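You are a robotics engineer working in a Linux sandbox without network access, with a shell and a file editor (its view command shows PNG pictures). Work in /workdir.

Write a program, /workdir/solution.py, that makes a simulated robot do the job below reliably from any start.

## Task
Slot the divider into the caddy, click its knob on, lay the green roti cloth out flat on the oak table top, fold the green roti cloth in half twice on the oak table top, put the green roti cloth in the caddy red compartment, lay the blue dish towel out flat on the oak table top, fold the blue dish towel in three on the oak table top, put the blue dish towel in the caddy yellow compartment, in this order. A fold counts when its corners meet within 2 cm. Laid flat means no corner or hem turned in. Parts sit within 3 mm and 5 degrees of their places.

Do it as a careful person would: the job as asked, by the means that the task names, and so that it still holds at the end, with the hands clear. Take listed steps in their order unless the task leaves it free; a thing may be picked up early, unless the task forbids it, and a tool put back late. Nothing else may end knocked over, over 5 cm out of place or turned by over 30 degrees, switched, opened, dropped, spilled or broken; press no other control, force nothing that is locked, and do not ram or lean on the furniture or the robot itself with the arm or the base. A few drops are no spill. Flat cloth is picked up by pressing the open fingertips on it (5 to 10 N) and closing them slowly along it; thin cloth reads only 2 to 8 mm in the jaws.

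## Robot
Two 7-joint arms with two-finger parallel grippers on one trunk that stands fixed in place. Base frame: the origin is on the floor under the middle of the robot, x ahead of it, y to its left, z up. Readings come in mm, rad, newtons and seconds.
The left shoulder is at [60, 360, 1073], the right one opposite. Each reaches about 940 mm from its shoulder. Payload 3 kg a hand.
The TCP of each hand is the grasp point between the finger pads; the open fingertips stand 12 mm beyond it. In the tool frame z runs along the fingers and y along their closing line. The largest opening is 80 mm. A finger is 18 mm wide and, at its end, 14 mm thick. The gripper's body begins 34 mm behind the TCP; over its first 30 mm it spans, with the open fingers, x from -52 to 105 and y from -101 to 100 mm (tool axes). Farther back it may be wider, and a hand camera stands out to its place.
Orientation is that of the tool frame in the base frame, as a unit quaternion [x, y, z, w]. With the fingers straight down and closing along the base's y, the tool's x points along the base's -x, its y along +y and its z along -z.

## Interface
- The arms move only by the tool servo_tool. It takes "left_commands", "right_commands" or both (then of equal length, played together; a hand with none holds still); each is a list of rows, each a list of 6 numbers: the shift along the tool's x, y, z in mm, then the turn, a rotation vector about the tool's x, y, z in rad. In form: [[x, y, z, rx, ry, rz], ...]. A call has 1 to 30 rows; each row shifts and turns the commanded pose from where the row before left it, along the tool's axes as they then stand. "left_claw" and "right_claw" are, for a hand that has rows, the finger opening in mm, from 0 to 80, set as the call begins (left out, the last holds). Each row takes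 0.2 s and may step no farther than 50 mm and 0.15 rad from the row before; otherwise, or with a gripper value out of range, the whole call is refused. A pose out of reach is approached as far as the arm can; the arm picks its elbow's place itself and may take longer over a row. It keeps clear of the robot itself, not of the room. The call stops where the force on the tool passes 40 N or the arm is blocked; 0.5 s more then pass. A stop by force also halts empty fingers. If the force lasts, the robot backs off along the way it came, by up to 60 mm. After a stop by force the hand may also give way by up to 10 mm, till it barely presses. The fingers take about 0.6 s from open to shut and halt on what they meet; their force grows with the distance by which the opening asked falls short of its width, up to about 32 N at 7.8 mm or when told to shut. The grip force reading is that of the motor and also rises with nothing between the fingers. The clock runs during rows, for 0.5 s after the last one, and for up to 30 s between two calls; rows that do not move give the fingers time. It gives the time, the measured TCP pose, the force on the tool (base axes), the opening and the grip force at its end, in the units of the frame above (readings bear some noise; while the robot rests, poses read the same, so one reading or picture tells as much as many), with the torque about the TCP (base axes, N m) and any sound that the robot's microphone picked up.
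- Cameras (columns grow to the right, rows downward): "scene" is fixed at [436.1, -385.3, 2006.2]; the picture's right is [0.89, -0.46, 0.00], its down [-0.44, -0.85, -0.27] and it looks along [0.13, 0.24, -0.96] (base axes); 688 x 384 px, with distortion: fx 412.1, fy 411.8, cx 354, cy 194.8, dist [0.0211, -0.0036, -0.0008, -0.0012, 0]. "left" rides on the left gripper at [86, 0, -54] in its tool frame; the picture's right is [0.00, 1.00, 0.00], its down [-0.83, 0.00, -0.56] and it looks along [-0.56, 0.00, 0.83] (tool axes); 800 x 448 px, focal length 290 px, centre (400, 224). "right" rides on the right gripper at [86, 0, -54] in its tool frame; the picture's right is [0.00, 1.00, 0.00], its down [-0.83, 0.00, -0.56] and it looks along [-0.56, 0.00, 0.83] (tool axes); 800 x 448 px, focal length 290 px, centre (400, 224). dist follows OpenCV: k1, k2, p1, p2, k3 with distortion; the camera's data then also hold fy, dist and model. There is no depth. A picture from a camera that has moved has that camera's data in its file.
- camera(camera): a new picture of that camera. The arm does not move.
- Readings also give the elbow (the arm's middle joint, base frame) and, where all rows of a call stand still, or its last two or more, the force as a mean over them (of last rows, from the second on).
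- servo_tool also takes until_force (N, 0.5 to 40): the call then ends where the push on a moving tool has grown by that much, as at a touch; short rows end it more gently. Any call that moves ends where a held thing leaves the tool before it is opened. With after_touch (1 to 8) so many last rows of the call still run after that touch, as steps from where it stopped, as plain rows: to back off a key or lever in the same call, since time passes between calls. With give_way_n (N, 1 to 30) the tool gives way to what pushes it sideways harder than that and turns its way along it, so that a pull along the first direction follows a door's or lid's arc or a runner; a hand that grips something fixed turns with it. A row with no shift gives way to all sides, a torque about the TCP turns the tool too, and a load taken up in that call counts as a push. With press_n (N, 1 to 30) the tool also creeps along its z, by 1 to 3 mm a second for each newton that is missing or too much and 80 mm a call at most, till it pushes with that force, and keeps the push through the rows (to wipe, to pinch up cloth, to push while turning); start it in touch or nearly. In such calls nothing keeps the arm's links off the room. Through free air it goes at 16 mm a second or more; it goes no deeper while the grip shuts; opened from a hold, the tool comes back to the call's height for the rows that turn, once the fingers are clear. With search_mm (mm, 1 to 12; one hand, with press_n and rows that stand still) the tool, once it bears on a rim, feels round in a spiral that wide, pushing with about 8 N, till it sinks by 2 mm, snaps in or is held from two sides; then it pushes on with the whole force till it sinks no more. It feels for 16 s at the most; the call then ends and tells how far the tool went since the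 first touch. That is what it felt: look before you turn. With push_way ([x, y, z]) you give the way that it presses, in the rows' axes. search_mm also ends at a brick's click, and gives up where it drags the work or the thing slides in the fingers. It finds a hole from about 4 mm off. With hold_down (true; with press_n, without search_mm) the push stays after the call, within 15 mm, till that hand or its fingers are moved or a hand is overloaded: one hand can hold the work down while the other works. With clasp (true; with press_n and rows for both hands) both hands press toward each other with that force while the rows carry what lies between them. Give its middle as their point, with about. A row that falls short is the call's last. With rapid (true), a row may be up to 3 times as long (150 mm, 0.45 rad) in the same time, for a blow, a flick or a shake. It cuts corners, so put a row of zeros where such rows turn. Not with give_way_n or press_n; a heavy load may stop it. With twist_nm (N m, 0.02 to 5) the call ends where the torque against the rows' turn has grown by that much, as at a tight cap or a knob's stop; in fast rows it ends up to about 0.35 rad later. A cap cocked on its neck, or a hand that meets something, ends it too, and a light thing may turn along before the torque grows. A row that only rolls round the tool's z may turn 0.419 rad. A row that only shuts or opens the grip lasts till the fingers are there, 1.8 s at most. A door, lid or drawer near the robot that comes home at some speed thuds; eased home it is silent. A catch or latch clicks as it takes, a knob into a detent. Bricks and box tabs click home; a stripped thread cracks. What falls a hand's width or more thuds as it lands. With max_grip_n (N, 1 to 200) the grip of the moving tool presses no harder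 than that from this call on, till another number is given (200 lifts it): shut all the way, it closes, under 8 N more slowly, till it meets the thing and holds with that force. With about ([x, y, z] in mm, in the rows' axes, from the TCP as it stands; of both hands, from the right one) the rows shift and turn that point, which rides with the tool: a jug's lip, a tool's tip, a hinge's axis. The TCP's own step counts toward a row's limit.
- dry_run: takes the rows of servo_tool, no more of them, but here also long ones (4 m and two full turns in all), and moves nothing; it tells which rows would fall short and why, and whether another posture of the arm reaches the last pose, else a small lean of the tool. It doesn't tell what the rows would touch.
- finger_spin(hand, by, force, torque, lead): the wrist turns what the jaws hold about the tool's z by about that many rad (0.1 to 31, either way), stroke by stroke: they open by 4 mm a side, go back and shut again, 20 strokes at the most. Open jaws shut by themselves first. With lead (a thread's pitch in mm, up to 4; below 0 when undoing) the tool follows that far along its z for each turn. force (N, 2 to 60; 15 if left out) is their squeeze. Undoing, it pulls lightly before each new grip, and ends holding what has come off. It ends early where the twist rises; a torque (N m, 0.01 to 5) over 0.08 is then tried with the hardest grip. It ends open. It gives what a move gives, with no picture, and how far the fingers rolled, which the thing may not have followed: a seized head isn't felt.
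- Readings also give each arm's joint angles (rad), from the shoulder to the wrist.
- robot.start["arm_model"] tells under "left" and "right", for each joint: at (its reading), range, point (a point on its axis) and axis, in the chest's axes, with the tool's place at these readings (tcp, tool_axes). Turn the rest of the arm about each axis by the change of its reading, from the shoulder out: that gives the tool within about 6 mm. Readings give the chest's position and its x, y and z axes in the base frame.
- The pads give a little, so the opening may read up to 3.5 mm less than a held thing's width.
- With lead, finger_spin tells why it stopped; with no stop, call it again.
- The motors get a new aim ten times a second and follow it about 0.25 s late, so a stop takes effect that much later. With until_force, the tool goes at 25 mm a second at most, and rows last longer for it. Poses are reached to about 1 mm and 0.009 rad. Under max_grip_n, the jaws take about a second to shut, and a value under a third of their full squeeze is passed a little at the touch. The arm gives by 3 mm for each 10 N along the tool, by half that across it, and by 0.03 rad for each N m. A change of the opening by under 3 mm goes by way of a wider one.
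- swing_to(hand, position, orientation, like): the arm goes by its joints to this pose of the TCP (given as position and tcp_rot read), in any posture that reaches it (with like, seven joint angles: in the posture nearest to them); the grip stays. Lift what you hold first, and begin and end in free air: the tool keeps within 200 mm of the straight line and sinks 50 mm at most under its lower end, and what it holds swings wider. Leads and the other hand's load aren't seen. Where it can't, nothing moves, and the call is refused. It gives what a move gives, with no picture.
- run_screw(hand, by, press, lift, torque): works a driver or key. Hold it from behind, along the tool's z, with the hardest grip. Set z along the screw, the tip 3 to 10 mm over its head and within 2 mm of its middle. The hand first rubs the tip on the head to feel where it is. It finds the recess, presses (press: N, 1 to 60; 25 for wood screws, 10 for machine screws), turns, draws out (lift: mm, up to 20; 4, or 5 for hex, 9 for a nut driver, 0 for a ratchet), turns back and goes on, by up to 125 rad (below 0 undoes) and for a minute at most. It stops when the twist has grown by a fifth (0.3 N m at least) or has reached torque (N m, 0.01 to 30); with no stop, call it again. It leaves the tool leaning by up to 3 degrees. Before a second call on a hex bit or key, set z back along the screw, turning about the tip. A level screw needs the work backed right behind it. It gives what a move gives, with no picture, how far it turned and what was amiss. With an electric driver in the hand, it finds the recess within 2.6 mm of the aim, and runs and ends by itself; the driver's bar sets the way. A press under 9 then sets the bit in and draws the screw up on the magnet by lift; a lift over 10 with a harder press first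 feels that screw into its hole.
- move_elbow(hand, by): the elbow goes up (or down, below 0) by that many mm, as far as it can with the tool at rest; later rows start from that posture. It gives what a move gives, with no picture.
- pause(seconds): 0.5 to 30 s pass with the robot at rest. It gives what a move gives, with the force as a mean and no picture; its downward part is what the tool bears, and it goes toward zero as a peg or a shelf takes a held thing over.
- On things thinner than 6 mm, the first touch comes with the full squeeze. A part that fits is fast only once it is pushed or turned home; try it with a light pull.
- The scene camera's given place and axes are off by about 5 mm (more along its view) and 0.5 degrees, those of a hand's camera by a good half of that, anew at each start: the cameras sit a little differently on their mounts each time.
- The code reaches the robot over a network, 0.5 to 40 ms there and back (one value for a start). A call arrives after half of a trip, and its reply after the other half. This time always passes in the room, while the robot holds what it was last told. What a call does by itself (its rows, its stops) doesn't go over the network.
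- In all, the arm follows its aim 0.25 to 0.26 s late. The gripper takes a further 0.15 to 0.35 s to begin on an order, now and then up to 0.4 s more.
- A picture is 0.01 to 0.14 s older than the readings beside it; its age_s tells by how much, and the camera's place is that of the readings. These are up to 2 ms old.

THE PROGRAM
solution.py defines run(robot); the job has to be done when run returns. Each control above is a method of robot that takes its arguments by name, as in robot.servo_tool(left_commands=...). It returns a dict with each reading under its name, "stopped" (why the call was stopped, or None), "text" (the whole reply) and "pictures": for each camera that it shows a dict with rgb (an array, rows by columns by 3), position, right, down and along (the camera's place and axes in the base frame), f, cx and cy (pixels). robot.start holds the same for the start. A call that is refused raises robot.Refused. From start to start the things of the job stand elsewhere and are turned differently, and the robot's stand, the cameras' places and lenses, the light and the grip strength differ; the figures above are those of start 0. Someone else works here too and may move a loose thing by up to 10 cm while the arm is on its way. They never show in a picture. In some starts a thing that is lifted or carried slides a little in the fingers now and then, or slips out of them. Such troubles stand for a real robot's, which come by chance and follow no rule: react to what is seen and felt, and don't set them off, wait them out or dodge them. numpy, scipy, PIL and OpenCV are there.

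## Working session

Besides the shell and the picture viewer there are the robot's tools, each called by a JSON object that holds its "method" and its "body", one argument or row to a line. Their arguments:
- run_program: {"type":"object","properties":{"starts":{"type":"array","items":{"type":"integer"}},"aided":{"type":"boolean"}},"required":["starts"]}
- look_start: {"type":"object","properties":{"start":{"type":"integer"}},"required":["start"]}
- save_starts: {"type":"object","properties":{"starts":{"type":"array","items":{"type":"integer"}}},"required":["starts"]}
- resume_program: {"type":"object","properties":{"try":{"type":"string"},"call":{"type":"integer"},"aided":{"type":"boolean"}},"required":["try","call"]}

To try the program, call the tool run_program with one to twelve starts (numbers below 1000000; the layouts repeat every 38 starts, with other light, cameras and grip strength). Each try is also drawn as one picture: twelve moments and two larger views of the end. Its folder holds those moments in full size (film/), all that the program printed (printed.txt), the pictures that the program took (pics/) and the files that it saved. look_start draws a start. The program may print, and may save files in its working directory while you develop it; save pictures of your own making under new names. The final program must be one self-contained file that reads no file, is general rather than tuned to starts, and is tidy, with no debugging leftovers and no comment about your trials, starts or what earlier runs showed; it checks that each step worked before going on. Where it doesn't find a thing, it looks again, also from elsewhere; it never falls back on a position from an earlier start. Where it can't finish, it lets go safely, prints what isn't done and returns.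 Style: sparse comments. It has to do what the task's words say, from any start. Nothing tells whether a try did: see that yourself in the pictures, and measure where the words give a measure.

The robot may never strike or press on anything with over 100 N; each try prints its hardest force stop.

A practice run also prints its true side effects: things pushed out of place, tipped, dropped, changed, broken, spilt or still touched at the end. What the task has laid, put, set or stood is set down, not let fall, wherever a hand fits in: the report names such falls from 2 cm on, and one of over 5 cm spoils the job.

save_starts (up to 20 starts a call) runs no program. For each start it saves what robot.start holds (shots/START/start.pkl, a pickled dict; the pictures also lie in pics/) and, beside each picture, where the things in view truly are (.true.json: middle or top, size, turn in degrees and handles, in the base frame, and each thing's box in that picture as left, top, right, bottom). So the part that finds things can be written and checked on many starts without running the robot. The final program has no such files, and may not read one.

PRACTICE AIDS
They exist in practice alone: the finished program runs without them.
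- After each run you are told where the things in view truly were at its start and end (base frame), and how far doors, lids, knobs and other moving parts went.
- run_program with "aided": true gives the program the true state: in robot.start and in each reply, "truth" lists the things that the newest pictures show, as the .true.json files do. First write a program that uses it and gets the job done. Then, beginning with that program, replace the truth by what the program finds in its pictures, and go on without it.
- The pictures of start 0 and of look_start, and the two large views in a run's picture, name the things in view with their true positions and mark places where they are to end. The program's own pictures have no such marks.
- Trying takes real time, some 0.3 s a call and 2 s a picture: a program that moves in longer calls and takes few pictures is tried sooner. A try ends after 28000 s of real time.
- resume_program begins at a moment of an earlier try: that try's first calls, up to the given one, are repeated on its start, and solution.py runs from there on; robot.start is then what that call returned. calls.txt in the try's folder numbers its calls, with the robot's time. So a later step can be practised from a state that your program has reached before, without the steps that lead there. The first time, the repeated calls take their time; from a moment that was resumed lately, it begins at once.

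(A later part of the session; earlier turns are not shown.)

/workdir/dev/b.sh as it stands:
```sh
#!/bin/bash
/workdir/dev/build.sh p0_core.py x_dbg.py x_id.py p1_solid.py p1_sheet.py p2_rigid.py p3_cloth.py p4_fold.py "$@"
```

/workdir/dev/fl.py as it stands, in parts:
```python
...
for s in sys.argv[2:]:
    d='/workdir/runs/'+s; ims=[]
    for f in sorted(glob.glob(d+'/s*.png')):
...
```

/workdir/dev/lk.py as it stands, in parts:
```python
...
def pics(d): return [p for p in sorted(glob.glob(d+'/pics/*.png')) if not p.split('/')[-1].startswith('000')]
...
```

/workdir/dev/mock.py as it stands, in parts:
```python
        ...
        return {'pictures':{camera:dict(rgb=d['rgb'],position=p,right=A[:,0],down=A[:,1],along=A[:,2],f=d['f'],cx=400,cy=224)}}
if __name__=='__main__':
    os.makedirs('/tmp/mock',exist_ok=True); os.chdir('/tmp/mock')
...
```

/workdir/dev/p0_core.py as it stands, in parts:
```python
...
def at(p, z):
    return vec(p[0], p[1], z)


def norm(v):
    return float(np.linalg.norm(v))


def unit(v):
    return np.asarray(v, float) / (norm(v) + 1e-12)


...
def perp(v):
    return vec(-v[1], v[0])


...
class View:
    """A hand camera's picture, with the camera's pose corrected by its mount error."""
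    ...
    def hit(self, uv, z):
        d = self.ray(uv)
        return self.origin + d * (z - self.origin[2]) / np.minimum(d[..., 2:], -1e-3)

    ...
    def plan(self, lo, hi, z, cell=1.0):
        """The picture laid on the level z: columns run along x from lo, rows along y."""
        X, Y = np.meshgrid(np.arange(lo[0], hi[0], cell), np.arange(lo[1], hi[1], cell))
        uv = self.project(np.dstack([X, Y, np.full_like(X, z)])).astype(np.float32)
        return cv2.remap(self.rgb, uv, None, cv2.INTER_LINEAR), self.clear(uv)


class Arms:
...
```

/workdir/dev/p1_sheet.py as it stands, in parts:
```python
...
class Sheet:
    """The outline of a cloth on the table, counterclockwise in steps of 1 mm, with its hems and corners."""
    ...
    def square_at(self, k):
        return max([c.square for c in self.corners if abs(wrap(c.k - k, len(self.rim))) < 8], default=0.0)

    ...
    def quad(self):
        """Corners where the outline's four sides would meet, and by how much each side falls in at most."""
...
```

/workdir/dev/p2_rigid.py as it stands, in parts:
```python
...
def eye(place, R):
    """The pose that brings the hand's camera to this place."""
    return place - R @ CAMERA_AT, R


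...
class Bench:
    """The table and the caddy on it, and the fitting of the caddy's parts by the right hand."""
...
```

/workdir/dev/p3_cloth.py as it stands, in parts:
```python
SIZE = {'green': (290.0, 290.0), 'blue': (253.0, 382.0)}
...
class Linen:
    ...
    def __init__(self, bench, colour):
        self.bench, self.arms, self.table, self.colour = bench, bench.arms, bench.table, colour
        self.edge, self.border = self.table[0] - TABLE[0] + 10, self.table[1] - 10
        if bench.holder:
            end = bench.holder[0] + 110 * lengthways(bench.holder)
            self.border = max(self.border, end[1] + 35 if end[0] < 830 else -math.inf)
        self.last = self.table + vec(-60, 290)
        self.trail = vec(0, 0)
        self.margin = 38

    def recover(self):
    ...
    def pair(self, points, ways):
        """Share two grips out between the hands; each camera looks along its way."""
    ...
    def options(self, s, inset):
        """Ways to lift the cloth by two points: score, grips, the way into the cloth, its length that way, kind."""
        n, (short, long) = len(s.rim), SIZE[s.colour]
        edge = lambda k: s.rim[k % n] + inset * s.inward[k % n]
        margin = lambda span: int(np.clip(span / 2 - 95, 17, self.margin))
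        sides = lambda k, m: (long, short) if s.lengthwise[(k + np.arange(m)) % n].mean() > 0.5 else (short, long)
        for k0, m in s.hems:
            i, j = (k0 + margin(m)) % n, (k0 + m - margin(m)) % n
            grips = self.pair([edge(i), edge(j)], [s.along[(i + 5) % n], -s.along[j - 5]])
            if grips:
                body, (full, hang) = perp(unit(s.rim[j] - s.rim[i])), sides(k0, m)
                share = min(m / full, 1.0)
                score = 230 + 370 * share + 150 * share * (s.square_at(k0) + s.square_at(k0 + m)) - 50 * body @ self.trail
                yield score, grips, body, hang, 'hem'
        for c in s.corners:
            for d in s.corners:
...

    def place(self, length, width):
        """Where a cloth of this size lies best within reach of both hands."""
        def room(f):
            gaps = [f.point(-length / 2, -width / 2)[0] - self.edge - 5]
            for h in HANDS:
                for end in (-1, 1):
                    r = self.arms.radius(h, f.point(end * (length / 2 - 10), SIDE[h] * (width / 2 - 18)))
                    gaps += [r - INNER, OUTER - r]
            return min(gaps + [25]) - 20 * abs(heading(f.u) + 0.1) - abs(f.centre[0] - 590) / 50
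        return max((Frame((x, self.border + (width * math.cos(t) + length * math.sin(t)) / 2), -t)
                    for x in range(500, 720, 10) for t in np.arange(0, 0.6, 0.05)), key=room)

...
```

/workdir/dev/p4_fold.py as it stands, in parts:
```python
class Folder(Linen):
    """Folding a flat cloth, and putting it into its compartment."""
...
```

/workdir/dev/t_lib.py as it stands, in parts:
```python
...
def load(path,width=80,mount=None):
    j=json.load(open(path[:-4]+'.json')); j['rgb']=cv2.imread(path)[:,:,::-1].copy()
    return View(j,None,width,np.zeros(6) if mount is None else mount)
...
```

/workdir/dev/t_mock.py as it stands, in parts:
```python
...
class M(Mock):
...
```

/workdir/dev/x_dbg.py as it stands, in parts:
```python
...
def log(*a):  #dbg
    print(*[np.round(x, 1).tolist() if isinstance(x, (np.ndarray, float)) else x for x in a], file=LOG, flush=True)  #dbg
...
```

View /workdir/view/a.png

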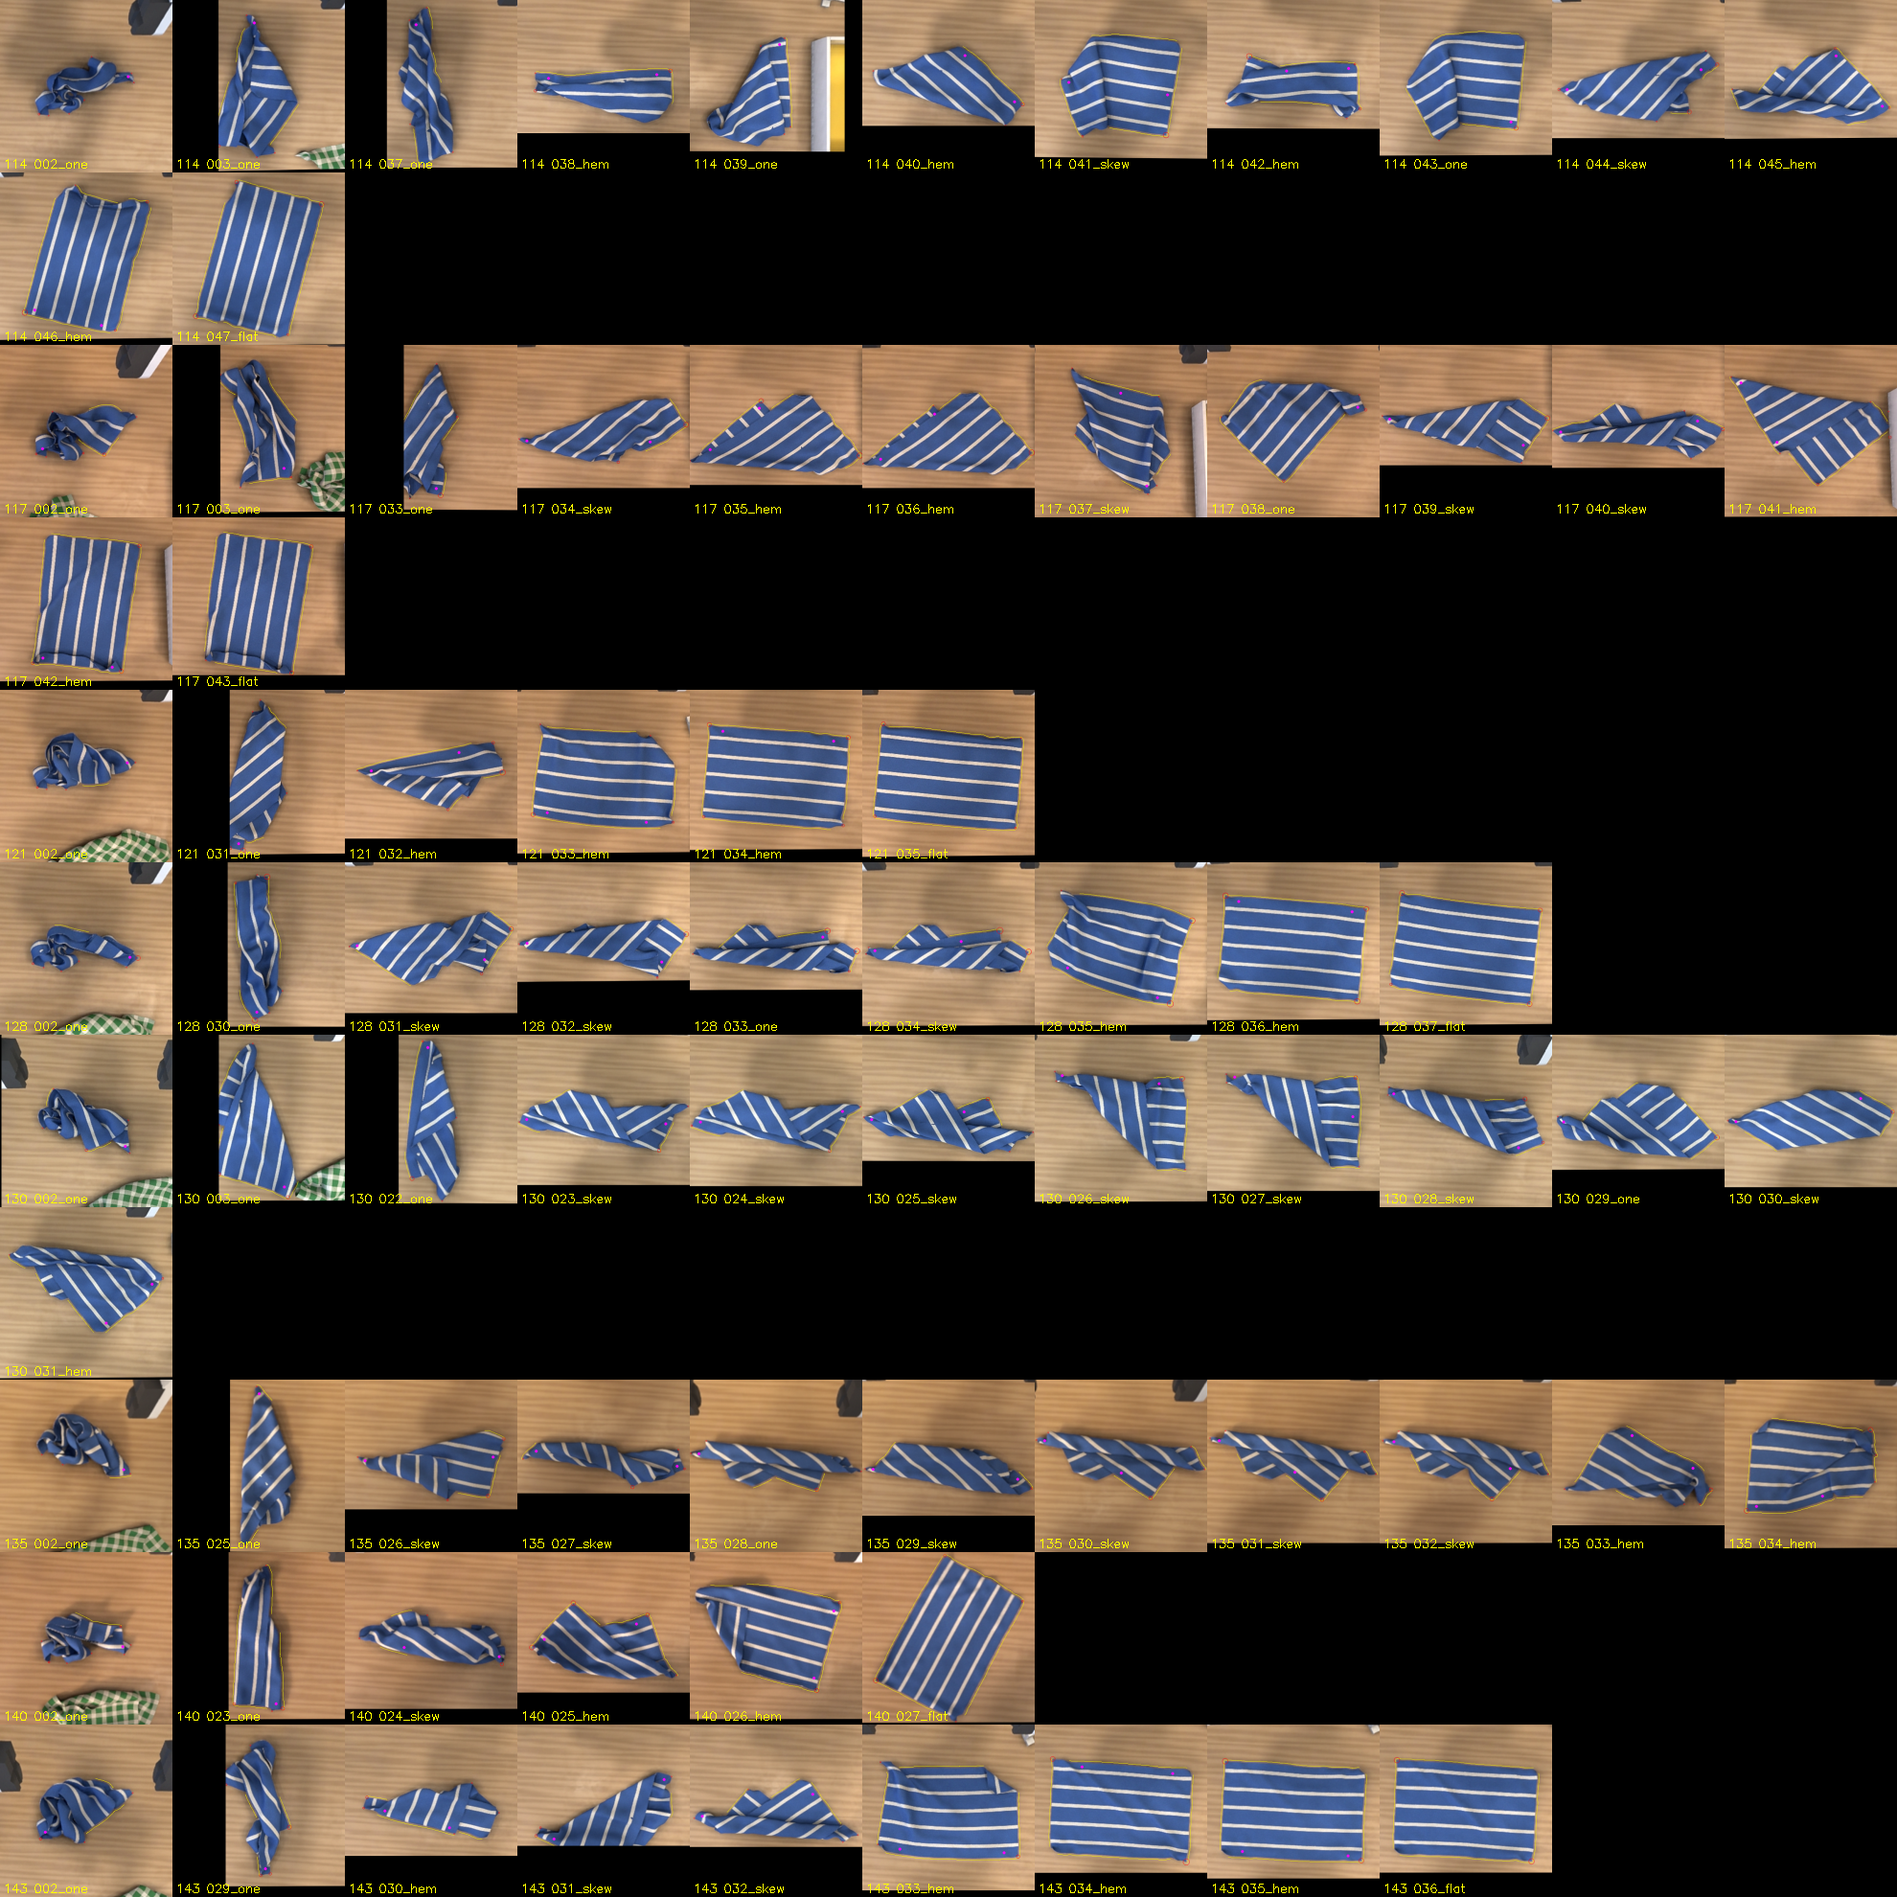

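```bash
cd /workdir && cat dev/t_mock2.py; grep -n "survey\|^look" runs/039_start130/log.txt | tail -12 | cut -c1-200
```

```text
exec(open('/workdir/dev/t_mock.py').read().split('for sid in')[0])
for sid in (0,29,26,3,4):
  for col in ('green','blue'):
    r=M(sid,[]); a=m.Arms(r); b=m.Bench(a)
    T={t['name']:t for t in r.start['truth']}
    c=np.array(T['linen caddy']['centre']); b.caddy=(m.at(c,m.TOP),np.eye(3)); b.table=c[:2]+[150,328]; b.holder=None
    G=m.Folder(b,col)
    G.pinch=lambda grips,o: (a.move(a.rise(),{h:(m.over(p,3),R) for h,(p,R) in grips.items()},claw=1), True)[-1]
    W,L=m.PACKET[col]
    box=lambda c,u,v: np.array([c+[x*u/2,y*v/2] for x,y in((-1,-1),(1,-1),(1,1),(-1,1))])
    q=box(np.array([560,G.border+120]),W,L)
    try:
        ahead=G.stow(q,[0,2] if col=='blue' else [1]); print(sid,col)
    except m.Trouble as e: print(sid,col,e)
187:look 51 left
188:survey blue 39470 [155.9, 435.6, 155.9, 435.6] [99.0, 99.0, 99.0, 99.0] [(194, 53), (925, 82)] [(134, 0.59), (514, 0.0), (536, 0.01), (1007, 0.27)]
196:look 52 left
197:survey blue 54567 [283.9, 337.4, 61.0, 474.2] [44.7, 99.5, 15.1, 33.3] [(278, 63), (394, 76), (959, 92), (1051, 148)] [(542, 0.0), (1051, 0.68)]
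202:look 53 left
203:survey blue 48666 [144.0, 454.6, 207.4, 323.9] [21.5, 46.0, 11.6, 60.4] [(0, 108), (543, 103), (929, 76)] [(0, 0.44), (486, 0.0)]
211:look 54 left
212:survey blue 53675 [238.8, 368.4, 238.8, 368.4] [99.0, 99.0, 99.0, 99.0] [(458, 58), (555, 58), (680, 114), (823, 204)] [(1, 0.23), (458, 0.06)]
220:look 55 left
221:look 56 left
222:look 57 left
223:survey blue 82945 [364.0, 207.9, 384.5, 239.0] [25.1, 26.1, 14.8, 3.9] [(58, 134), (236, 357), (625, 238), (904, 121), (1044, 129)] [(236, 0.11), (625, 0.33), (863, 0.08)]
```

```bash
cd /workdir && cat dev/t_mock.py; cp dev/p3_cloth.py dev/old_p3_v039.py; cp dev/p4_fold.py dev/old_p4_v039.py; cp dev/p2_rigid.py dev/old_p2_v039.py
```

```text
import sys, os, numpy as np, importlib.util, pickle, glob
sys.path.insert(0,'/workdir/dev')
from mock import Mock
os.makedirs('/tmp/mock',exist_ok=True); os.chdir('/tmp/mock')
spec=importlib.util.spec_from_file_location('sol','/workdir/solution.py'); m=importlib.util.module_from_spec(spec); spec.loader.exec_module(m)
class M(Mock):
    def camera(s, camera):
        p=np.array(s.r[camera+'_position']); R=m.Rot.from_quat(s.r[camera+'_tcp_rot']).as_matrix()
        rgb=np.full((448,800,3),(180,140,100),np.uint8)
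        return {'pictures':{camera:dict(rgb=rgb,position=p+R@m.CAMERA_AT,right=R[:,1],down=R@[-.83,0,-.56],along=R@[-.56,0,.83],f=290,cx=400,cy=224)}}
for sid in (0,29,26,3,4):
    r=M(sid,[]); a=m.Arms(r); b=m.Bench(a)
    T={t['name']:t for t in r.start['truth']}
    c=np.array(T['linen caddy']['centre']); b.caddy=(m.at(c,m.TOP),np.eye(3)); b.table=c[:2]+[150,328]; b.holder=None
    G=m.Folder(b,'green')
    f=G.place(290,290); q=np.array([f.point(x,y) for x,y in((-145,-145),(145,-145),(145,145),(-145,145))])
    G.pinch=lambda grips,o: (a.move(a.rise(),{h:(m.over(p,3),R) for h,(p,R) in grips.items()},claw=1), print({h:np.round(p) for h,(p,R) in grips.items()}), True)[-1]
    def measure(size,*k):
        u=G.out; v=m.perp(u); L=145 ; W=size[1]
        pts=np.array([G.last+x*L/2*u+y*W/2*v for x,y in((-1,-1),(1,-1),(1,1),(-1,1))])
        return np.array(sorted(pts,key=lambda p:m.heading(p-G.last)))
    G.measure=measure; G.free_corner=lambda h,hem,out,side:(hem+145*side,0)
    mv=a.move
    def move(*st,**k):
        mv(*st,**k); print('   ',len(st),{h:np.round(a.aim[h][0]).tolist() for h in m.HANDS}, [round(min([a.spare(h,*s[h]) for s in st if h in s] or [0])) for h in m.HANDS], [round(min([a.radius(h,s[h][0]) for s in st if h in s] or [0])) for h in m.HANDS])
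    a.move=move
    print('==',sid,b.table,np.round(q).tolist()); print(G.quarter(G.halve(q)))
```

```bash
cd /workdir && python - <<'E'
import re
p='dev/p3_cloth.py'; s=open(p).read()
s=s.replace("""        margin = lambda span: int(np.clip(span / 2 - 95, 17, self.margin))
""","""        margin = lambda span: int(np.clip(span / 2 - 101, 17, 38))
""").replace("        self.margin = 38\n","")
old=s[s.index("        for k0, m in s.hems:\n            for end, d in"):s.index("    def place(self")]
new='''        for c, d in itertools.permutations(s.corners, 2):
            u, gap = unit(d.point - c.point), norm(d.point - c.point)
            for sense, hem in zip((-1, 1), c.ways):
                full, hang = sides(c.k + min(0, 40 * sense), 40)
                if c.square > 0.15 and hem @ u > 0.85 and 0.6 < gap / full < 1.04:
                    grips = self.pair([edge(c.k + sense * 22), d.point + (inset + 8) * d.inward], [hem, d.inward])
                    if grips:
                        yield 330 + 200 * math.sqrt(c.square) + 100 * gap / full * (hem @ u) ** 4, grips, sense * perp(u), hang, 'next'
        for k0, m in s.hems:
            for end, d in ((k0, 1), (k0 + m, -1)):
                k = (end + d * min(m - 14, 110)) % n
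                for c in s.corners:
                    p, q = edge(k), c.point + (inset + 8) * c.inward
                    reach = norm(c.point - s.rim[end % n])
                    grips = norm(q - p) > 200 and self.pair([p, q], [s.along[k] * np.sign(s.along[k] @ (q - p)), c.inward])
                    if grips:
                        body = perp(unit(q - p)) * np.sign(perp(q - p) @ s.inward[k])
                        score = 170 * s.square_at(end) + 100 * c.square + min(m, 124) + 0.5 * min(reach, 380) - max(reach - 390, 0)
                        yield score, grips, body, 0.45 * (short + long), 'skew'

'''
s=s.replace(old,new)
open(p,'w').write(s)
E
dev/b.sh p5_main.py
cat > dev/t_opt.py <<'E'
exec(open('/workdir/dev/t_mock.py').read().split('for sid in')[0])
import cv2, lk
def view(d,n):
    f=glob.glob(d+'/k%03d_*.pkl'%n)[0]; v=m.View.__new__(m.View); v.__dict__.update(pickle.load(open(f,'rb'))); v.rgb=cv2.imread(lk.pics(d)[n-1])[:,:,::-1].copy(); return v
def surveys(d,col):
    n=0
    for l in open(d+'/log.txt'):
        if l.startswith('look'): n=int(l.split()[1])
        if l.startswith('survey '+col): yield n
def setup(d,col):
    sid=int(d.split('start')[1])%38
    r=M(sid,[]); a=m.Arms(r); b=m.Bench(a); T={t['name']:t for t in r.start['truth']}
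    c=np.array(T['linen caddy']['centre']); b.caddy=(m.at(c,m.TOP),np.eye(3)); b.table=c[:2]+[150,328]; b.holder=None
    return m.Folder(b,col)
def sheet(G,v,col):
    xy=v.hit(np.array([400,150]),732)[:2]
    return m.Sheet(v,col,np.maximum(G.table-m.TABLE+10,xy-450),np.minimum(G.table+m.TABLE-10,xy+450),732)
if __name__=='__main__':
  col=sys.argv[1]; ims=[]
  for name in sys.argv[2:]:
    d='/workdir/runs/'+name; G=setup(d,col)
    for n in surveys(d,col):
        s=sheet(G,view(d,n),col)
        if s.area>0.85*np.prod(m.SIZE[col]): continue
        o=sorted(G.options(s,14),key=lambda o:-o[0])
        im=np.ascontiguousarray(np.clip(s.img[:,:,::-1]*1.2,0,255).astype(np.uint8)); pt=lambda p:tuple(int(x) for x in p-s.lo)
        for k0,mm in s.hems: cv2.polylines(im,[np.int32((s.rim-s.lo-3*s.inward)[(k0+np.arange(mm))%len(s.rim)])],False,(0,255,255),2)
        for c in s.corners: cv2.circle(im,pt(c.point),int(4+12*c.square),(0,0,255),2)
        if o:
            for p,R in o[0][1].values(): cv2.circle(im,pt(p),9,(255,0,255),-1)
        im=cv2.getRectSubPix(cv2.copyMakeBorder(im,300,300,300,300,0),(500,500),tuple(s.middle-s.lo+300))
        im=cv2.resize(np.ascontiguousarray(im.transpose(1,0,2)[::-1,::-1]),(215,215),interpolation=cv2.INTER_AREA)
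        cv2.putText(im,'%s %d '%(name[-3:],n)+('%s %d'%(o[0][4],o[0][0]) if o else '-'),(3,210),0,0.45,(0,255,255),1); ims.append(im)
  ims+=[ims[0]*0]*(-len(ims)%9)
  cv2.imwrite('/workdir/view/a.png',np.vstack([np.hstack(ims[k:k+9]) for k in range(0,len(ims),9)]))
E
python dev/t_opt.py blue 039_start114 039_start117 039_start128 039_start130 039_start135 039_start143
```

```text
1602 ../solution.py
```

View /workdir/view/a.png

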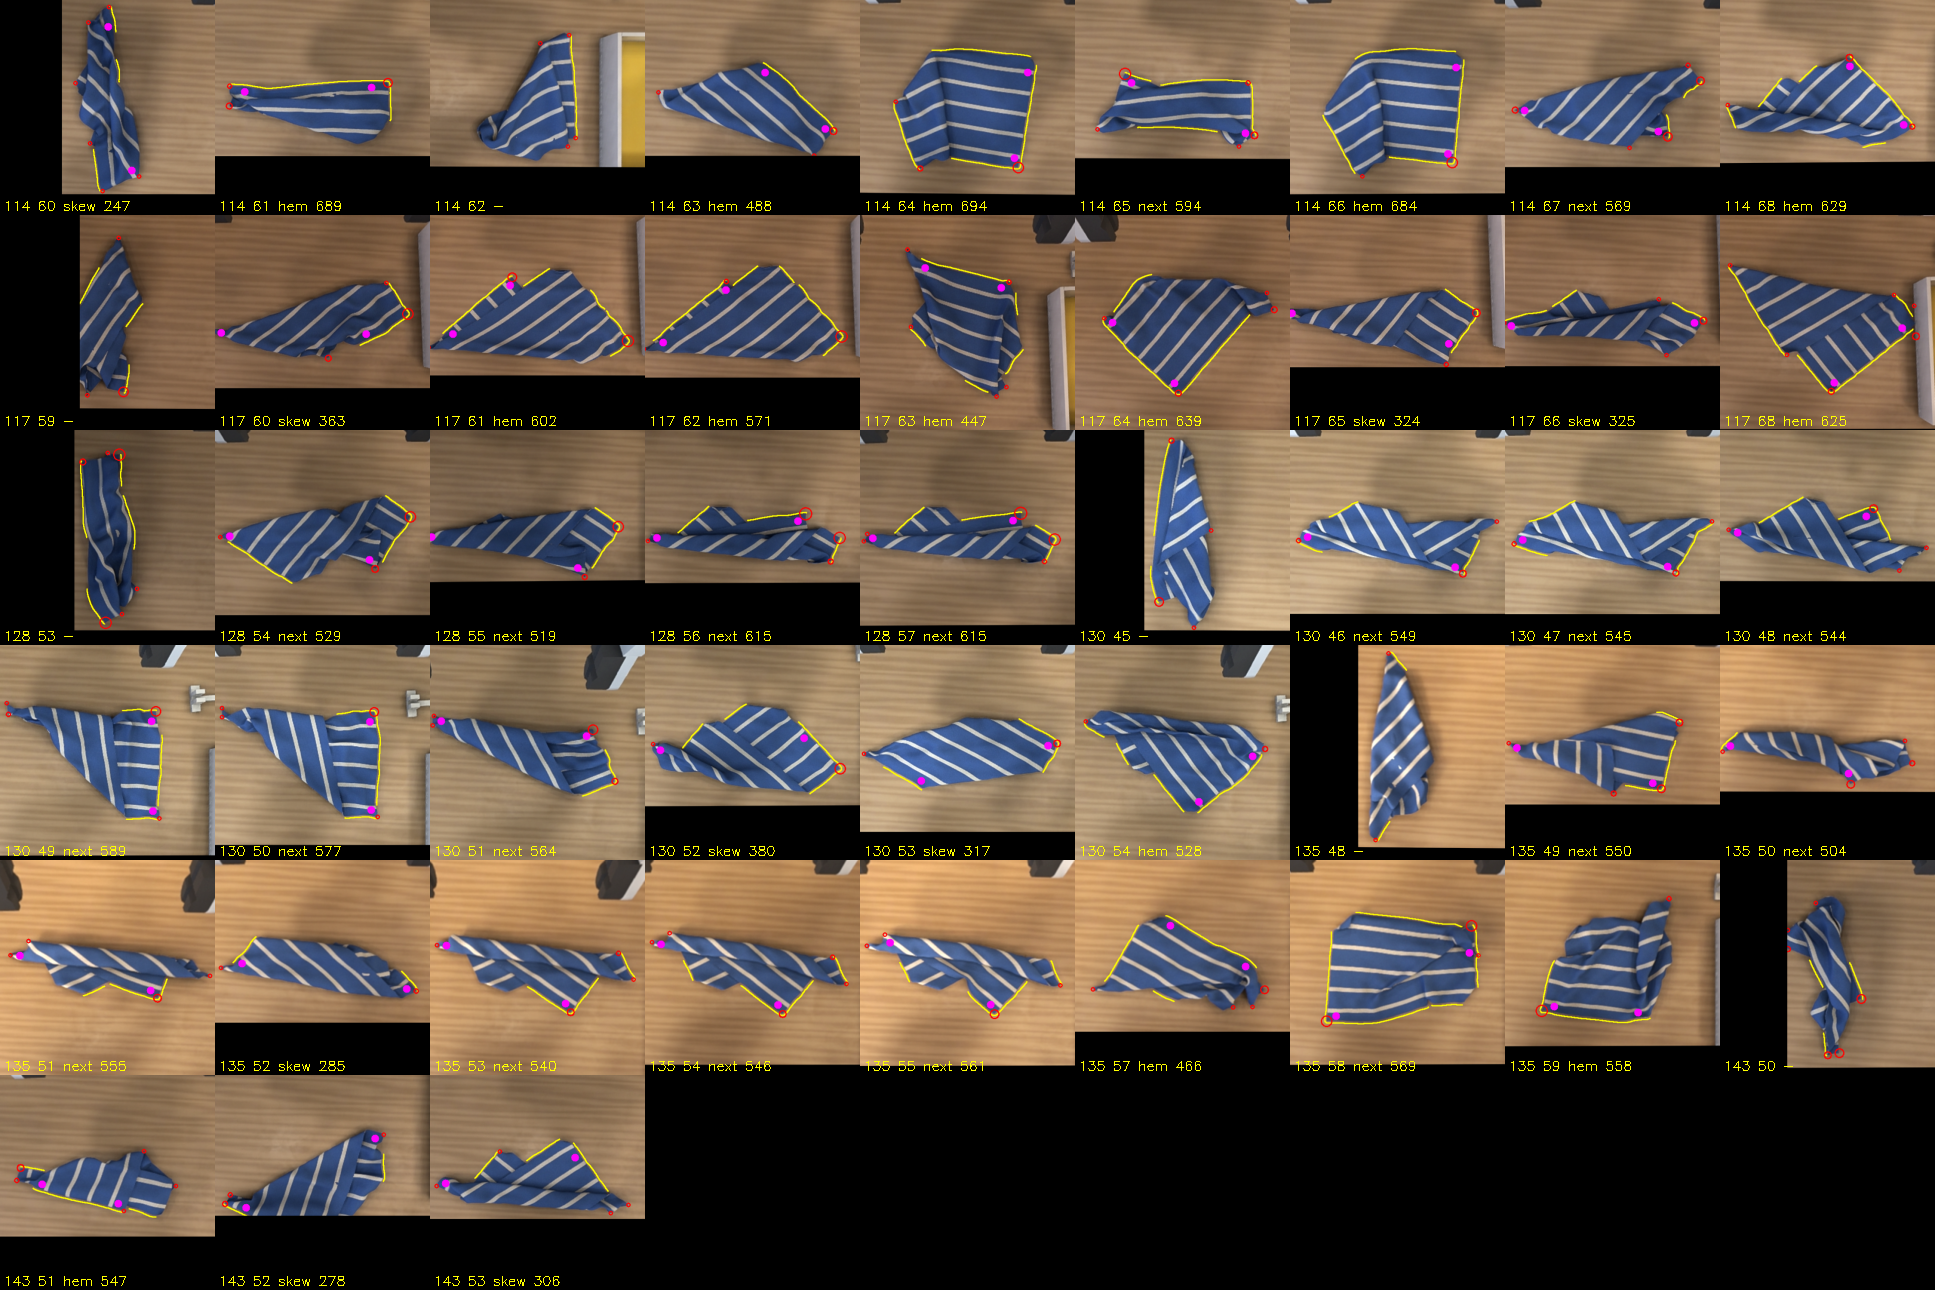

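```bash
cd /workdir && cat > dev/t_gap.py <<'E'
exec(open('/workdir/dev/t_opt.py').read().split("if __name__")[0])
ims=[]
for d in sorted(glob.glob('/workdir/runs/039_*')):
  for col in ('green','blue'):
    G=setup(d,col)
    for n in surveys(d,col):
        s=sheet(G,view(d,n),col)
        if s.area<0.9*np.prod(m.SIZE[col]): continue
        q,dents=s.quad()
        if dents.max()>16: continue
        gaps=[np.linalg.norm(s.rim-p,axis=1).min() for p in q]
        for p,g,k in zip(q,gaps,range(4)):
            if g>4.2:
                im,_=view(d,n).plan(p-45,p+45,732,0.6)
                im=np.ascontiguousarray(np.clip(im[:,:,::-1]*(200/np.percentile(im,97)),0,255).astype(np.uint8))
                cv2.circle(im,(75,75),2,(0,0,255),-1)
                cv2.putText(im,'%s %d g%.1f d%d'%(d[-3:],n,g,dents.max()),(3,145),0,0.42,(0,255,255),1); ims.append((g,im))
ims=[i for g,i in sorted(ims,key=lambda x:x[0])]
ims+=[ims[0]*0]*(-len(ims)%12)
cv2.imwrite('/workdir/view/a.png',np.vstack([np.hstack(ims[k:k+12]) for k in range(0,len(ims),12)]))
E
python dev/t_gap.py
```

```text
Traceback (most recent call last):
  File "/workdir/dev/t_gap.py", line 20, in <module>
    cv2.imwrite('/workdir/view/a.png',np.vstack([np.hstack(ims[k:k+12]) for k in range(0,len(ims),12)]))
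                                                 ~~~~~~~~~^^^^^^^^^^^^^
ValueError: all the input array dimensions except for the concatenation axis must match exactly, but along dimension 0, the array at index 0 has size 150 and the array at index 2 has size 151
```

View /workdir/view/a.png

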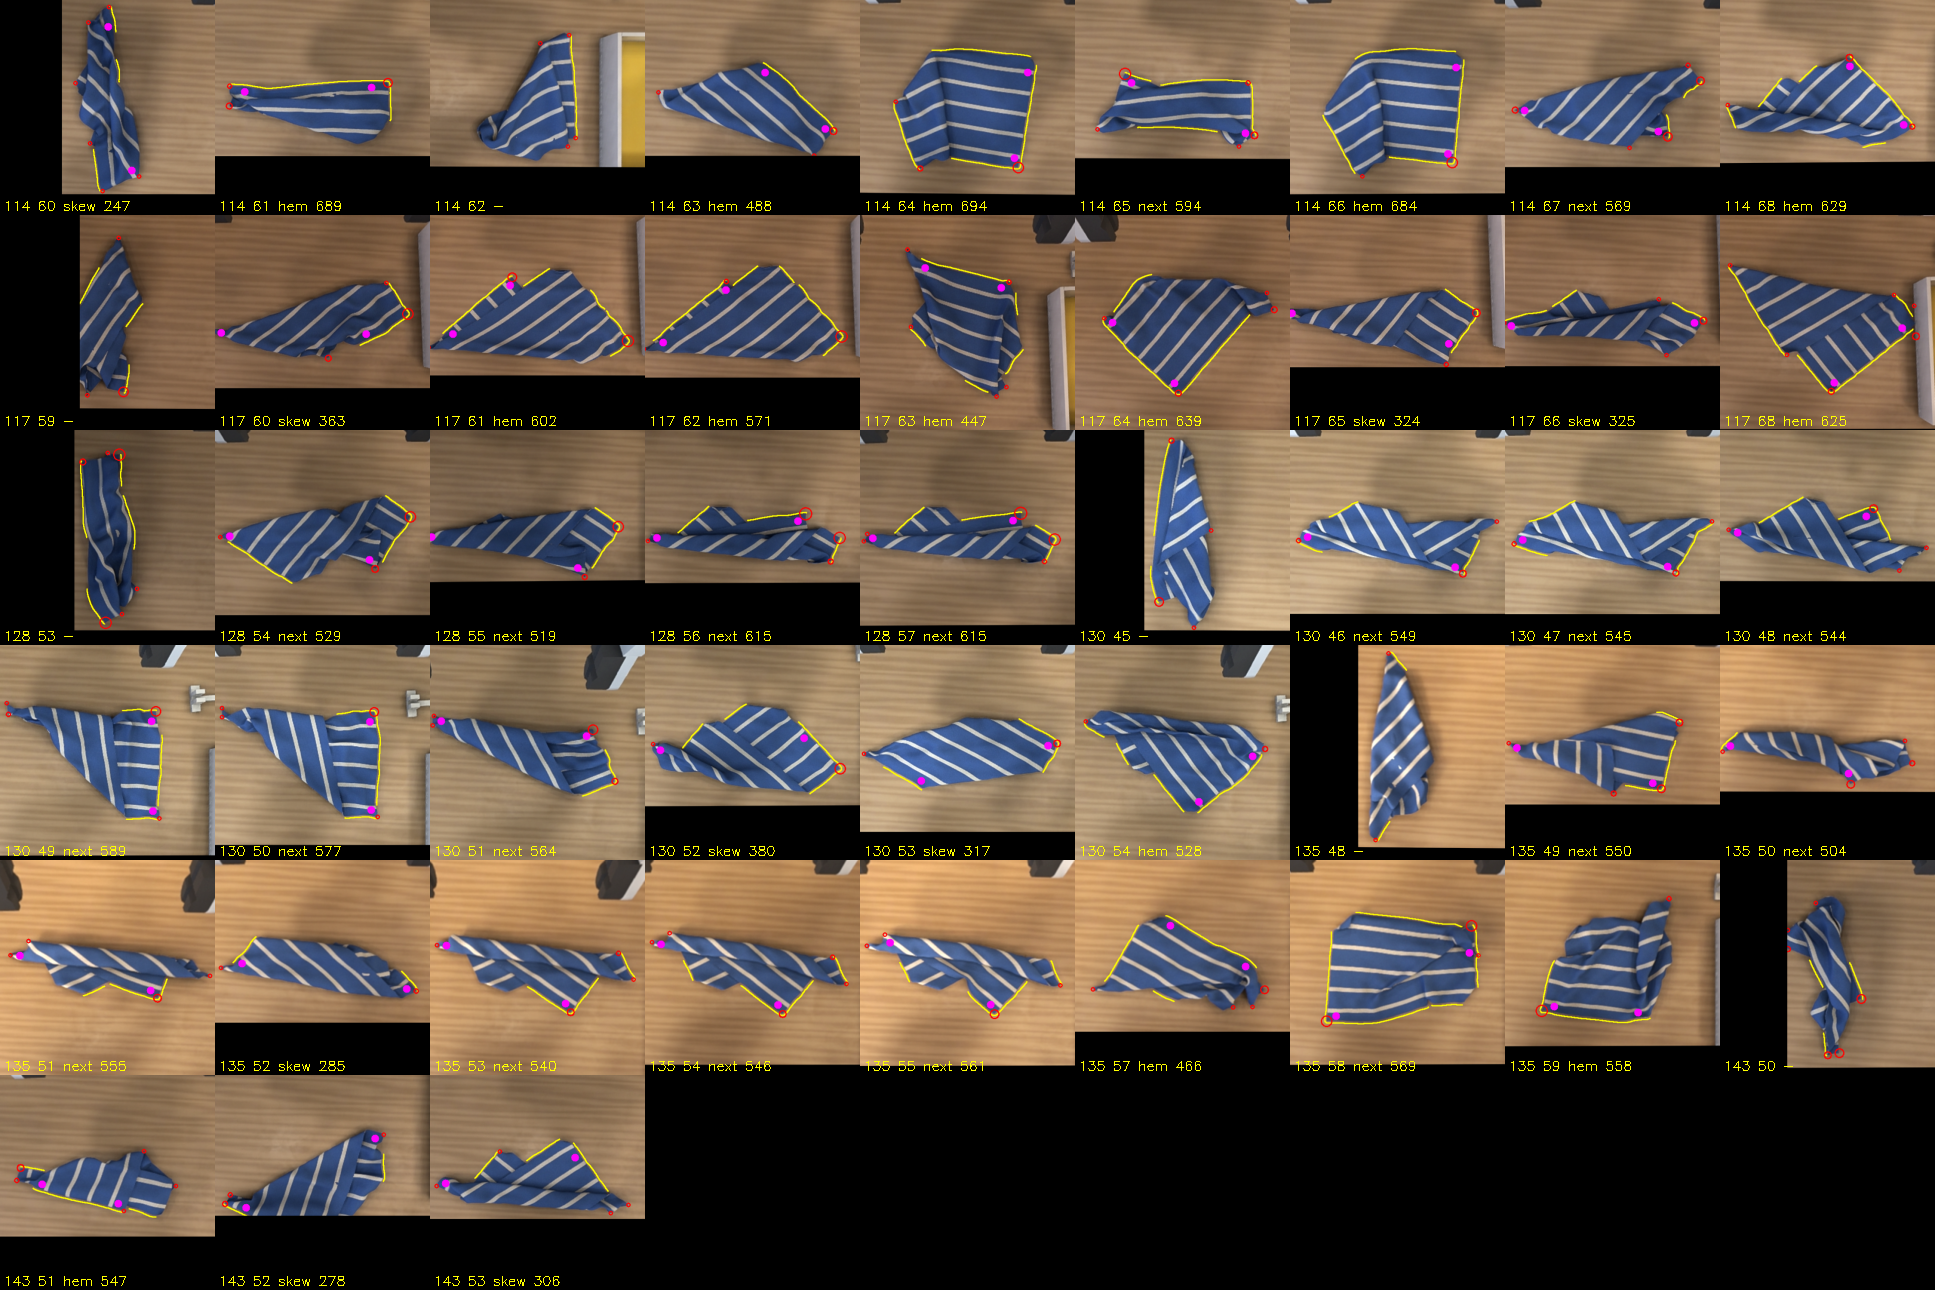

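```bash
cd /workdir && sed -i 's/np.clip(im\[:,:,::-1\]\*/np.clip(im[:150,:150,::-1]*/' dev/t_gap.py && python dev/t_gap.py && echo ok
```

```text
ok
```

View /workdir/view/a.png

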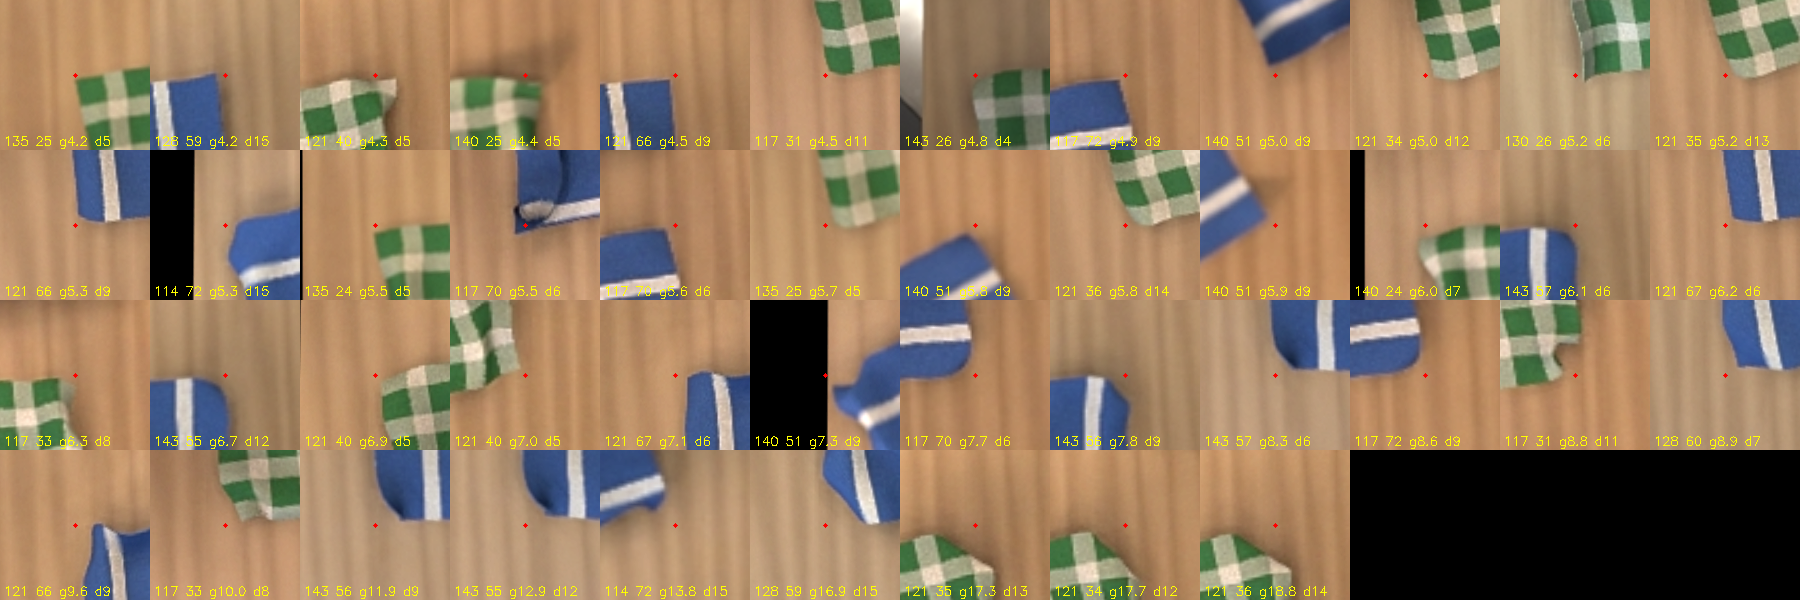

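```bash
cd /workdir && python - <<'E'
import glob,cv2,numpy as np
rows=[]
for s in (114,128,135,121,130,140,143,117):
    d='runs/039_start%d'%s
    fs=sorted(glob.glob(d+'/p[0-9]*_hang_*.png'))[:2]
    ims=[cv2.resize(cv2.imread(f)[0:330,290:510],None,fx=1.1,fy=1.1,interpolation=cv2.INTER_CUBIC) for f in fs]
    for i,f in zip(ims,fs): cv2.putText(i,'%d %s'%(s,f[-5]),(3,355),0,0.5,(0,255,255),1)
    rows+=ims
cv2.imwrite('view/a.png',np.vstack([np.hstack(rows[:8]),np.hstack(rows[8:])]))
E
grep -h "^lift\|^widths 76" runs/039_start1{14,28,35,21,30,40,43,17}/log.txt | grep -B1 "widths 76"
```

```text
lift [550.7, 95.3] 98.9 117.3 0
widths 76 [3.1, 3.3]
--
lift [552.4, 128.4] 98.7 116.4 0.1
widths 76 [2.9, 3.8]
--
lift [558.7, 109.6] 104.6 116.0 0
widths 76 [2.1, 4.7]
--
lift [574.8, 166.0] 98.2 116.0 0.1
widths 76 [7.9, 3.3]
--
lift [547.0, 141.4] 102.8 116.0 0.1
widths 76 [3.1, 10.4]
--
lift [563.7, 108.3] 101.6 116.0 0.1
widths 76 [7.8, 3.3]
--
lift [587.4, 141.9] 96.9 116.0 0.1
widths 76 [2.8, 7.1]
--
lift [559.0, 97.0] 102.9 116.0 0
widths 76 [3.2, 3.1]
```

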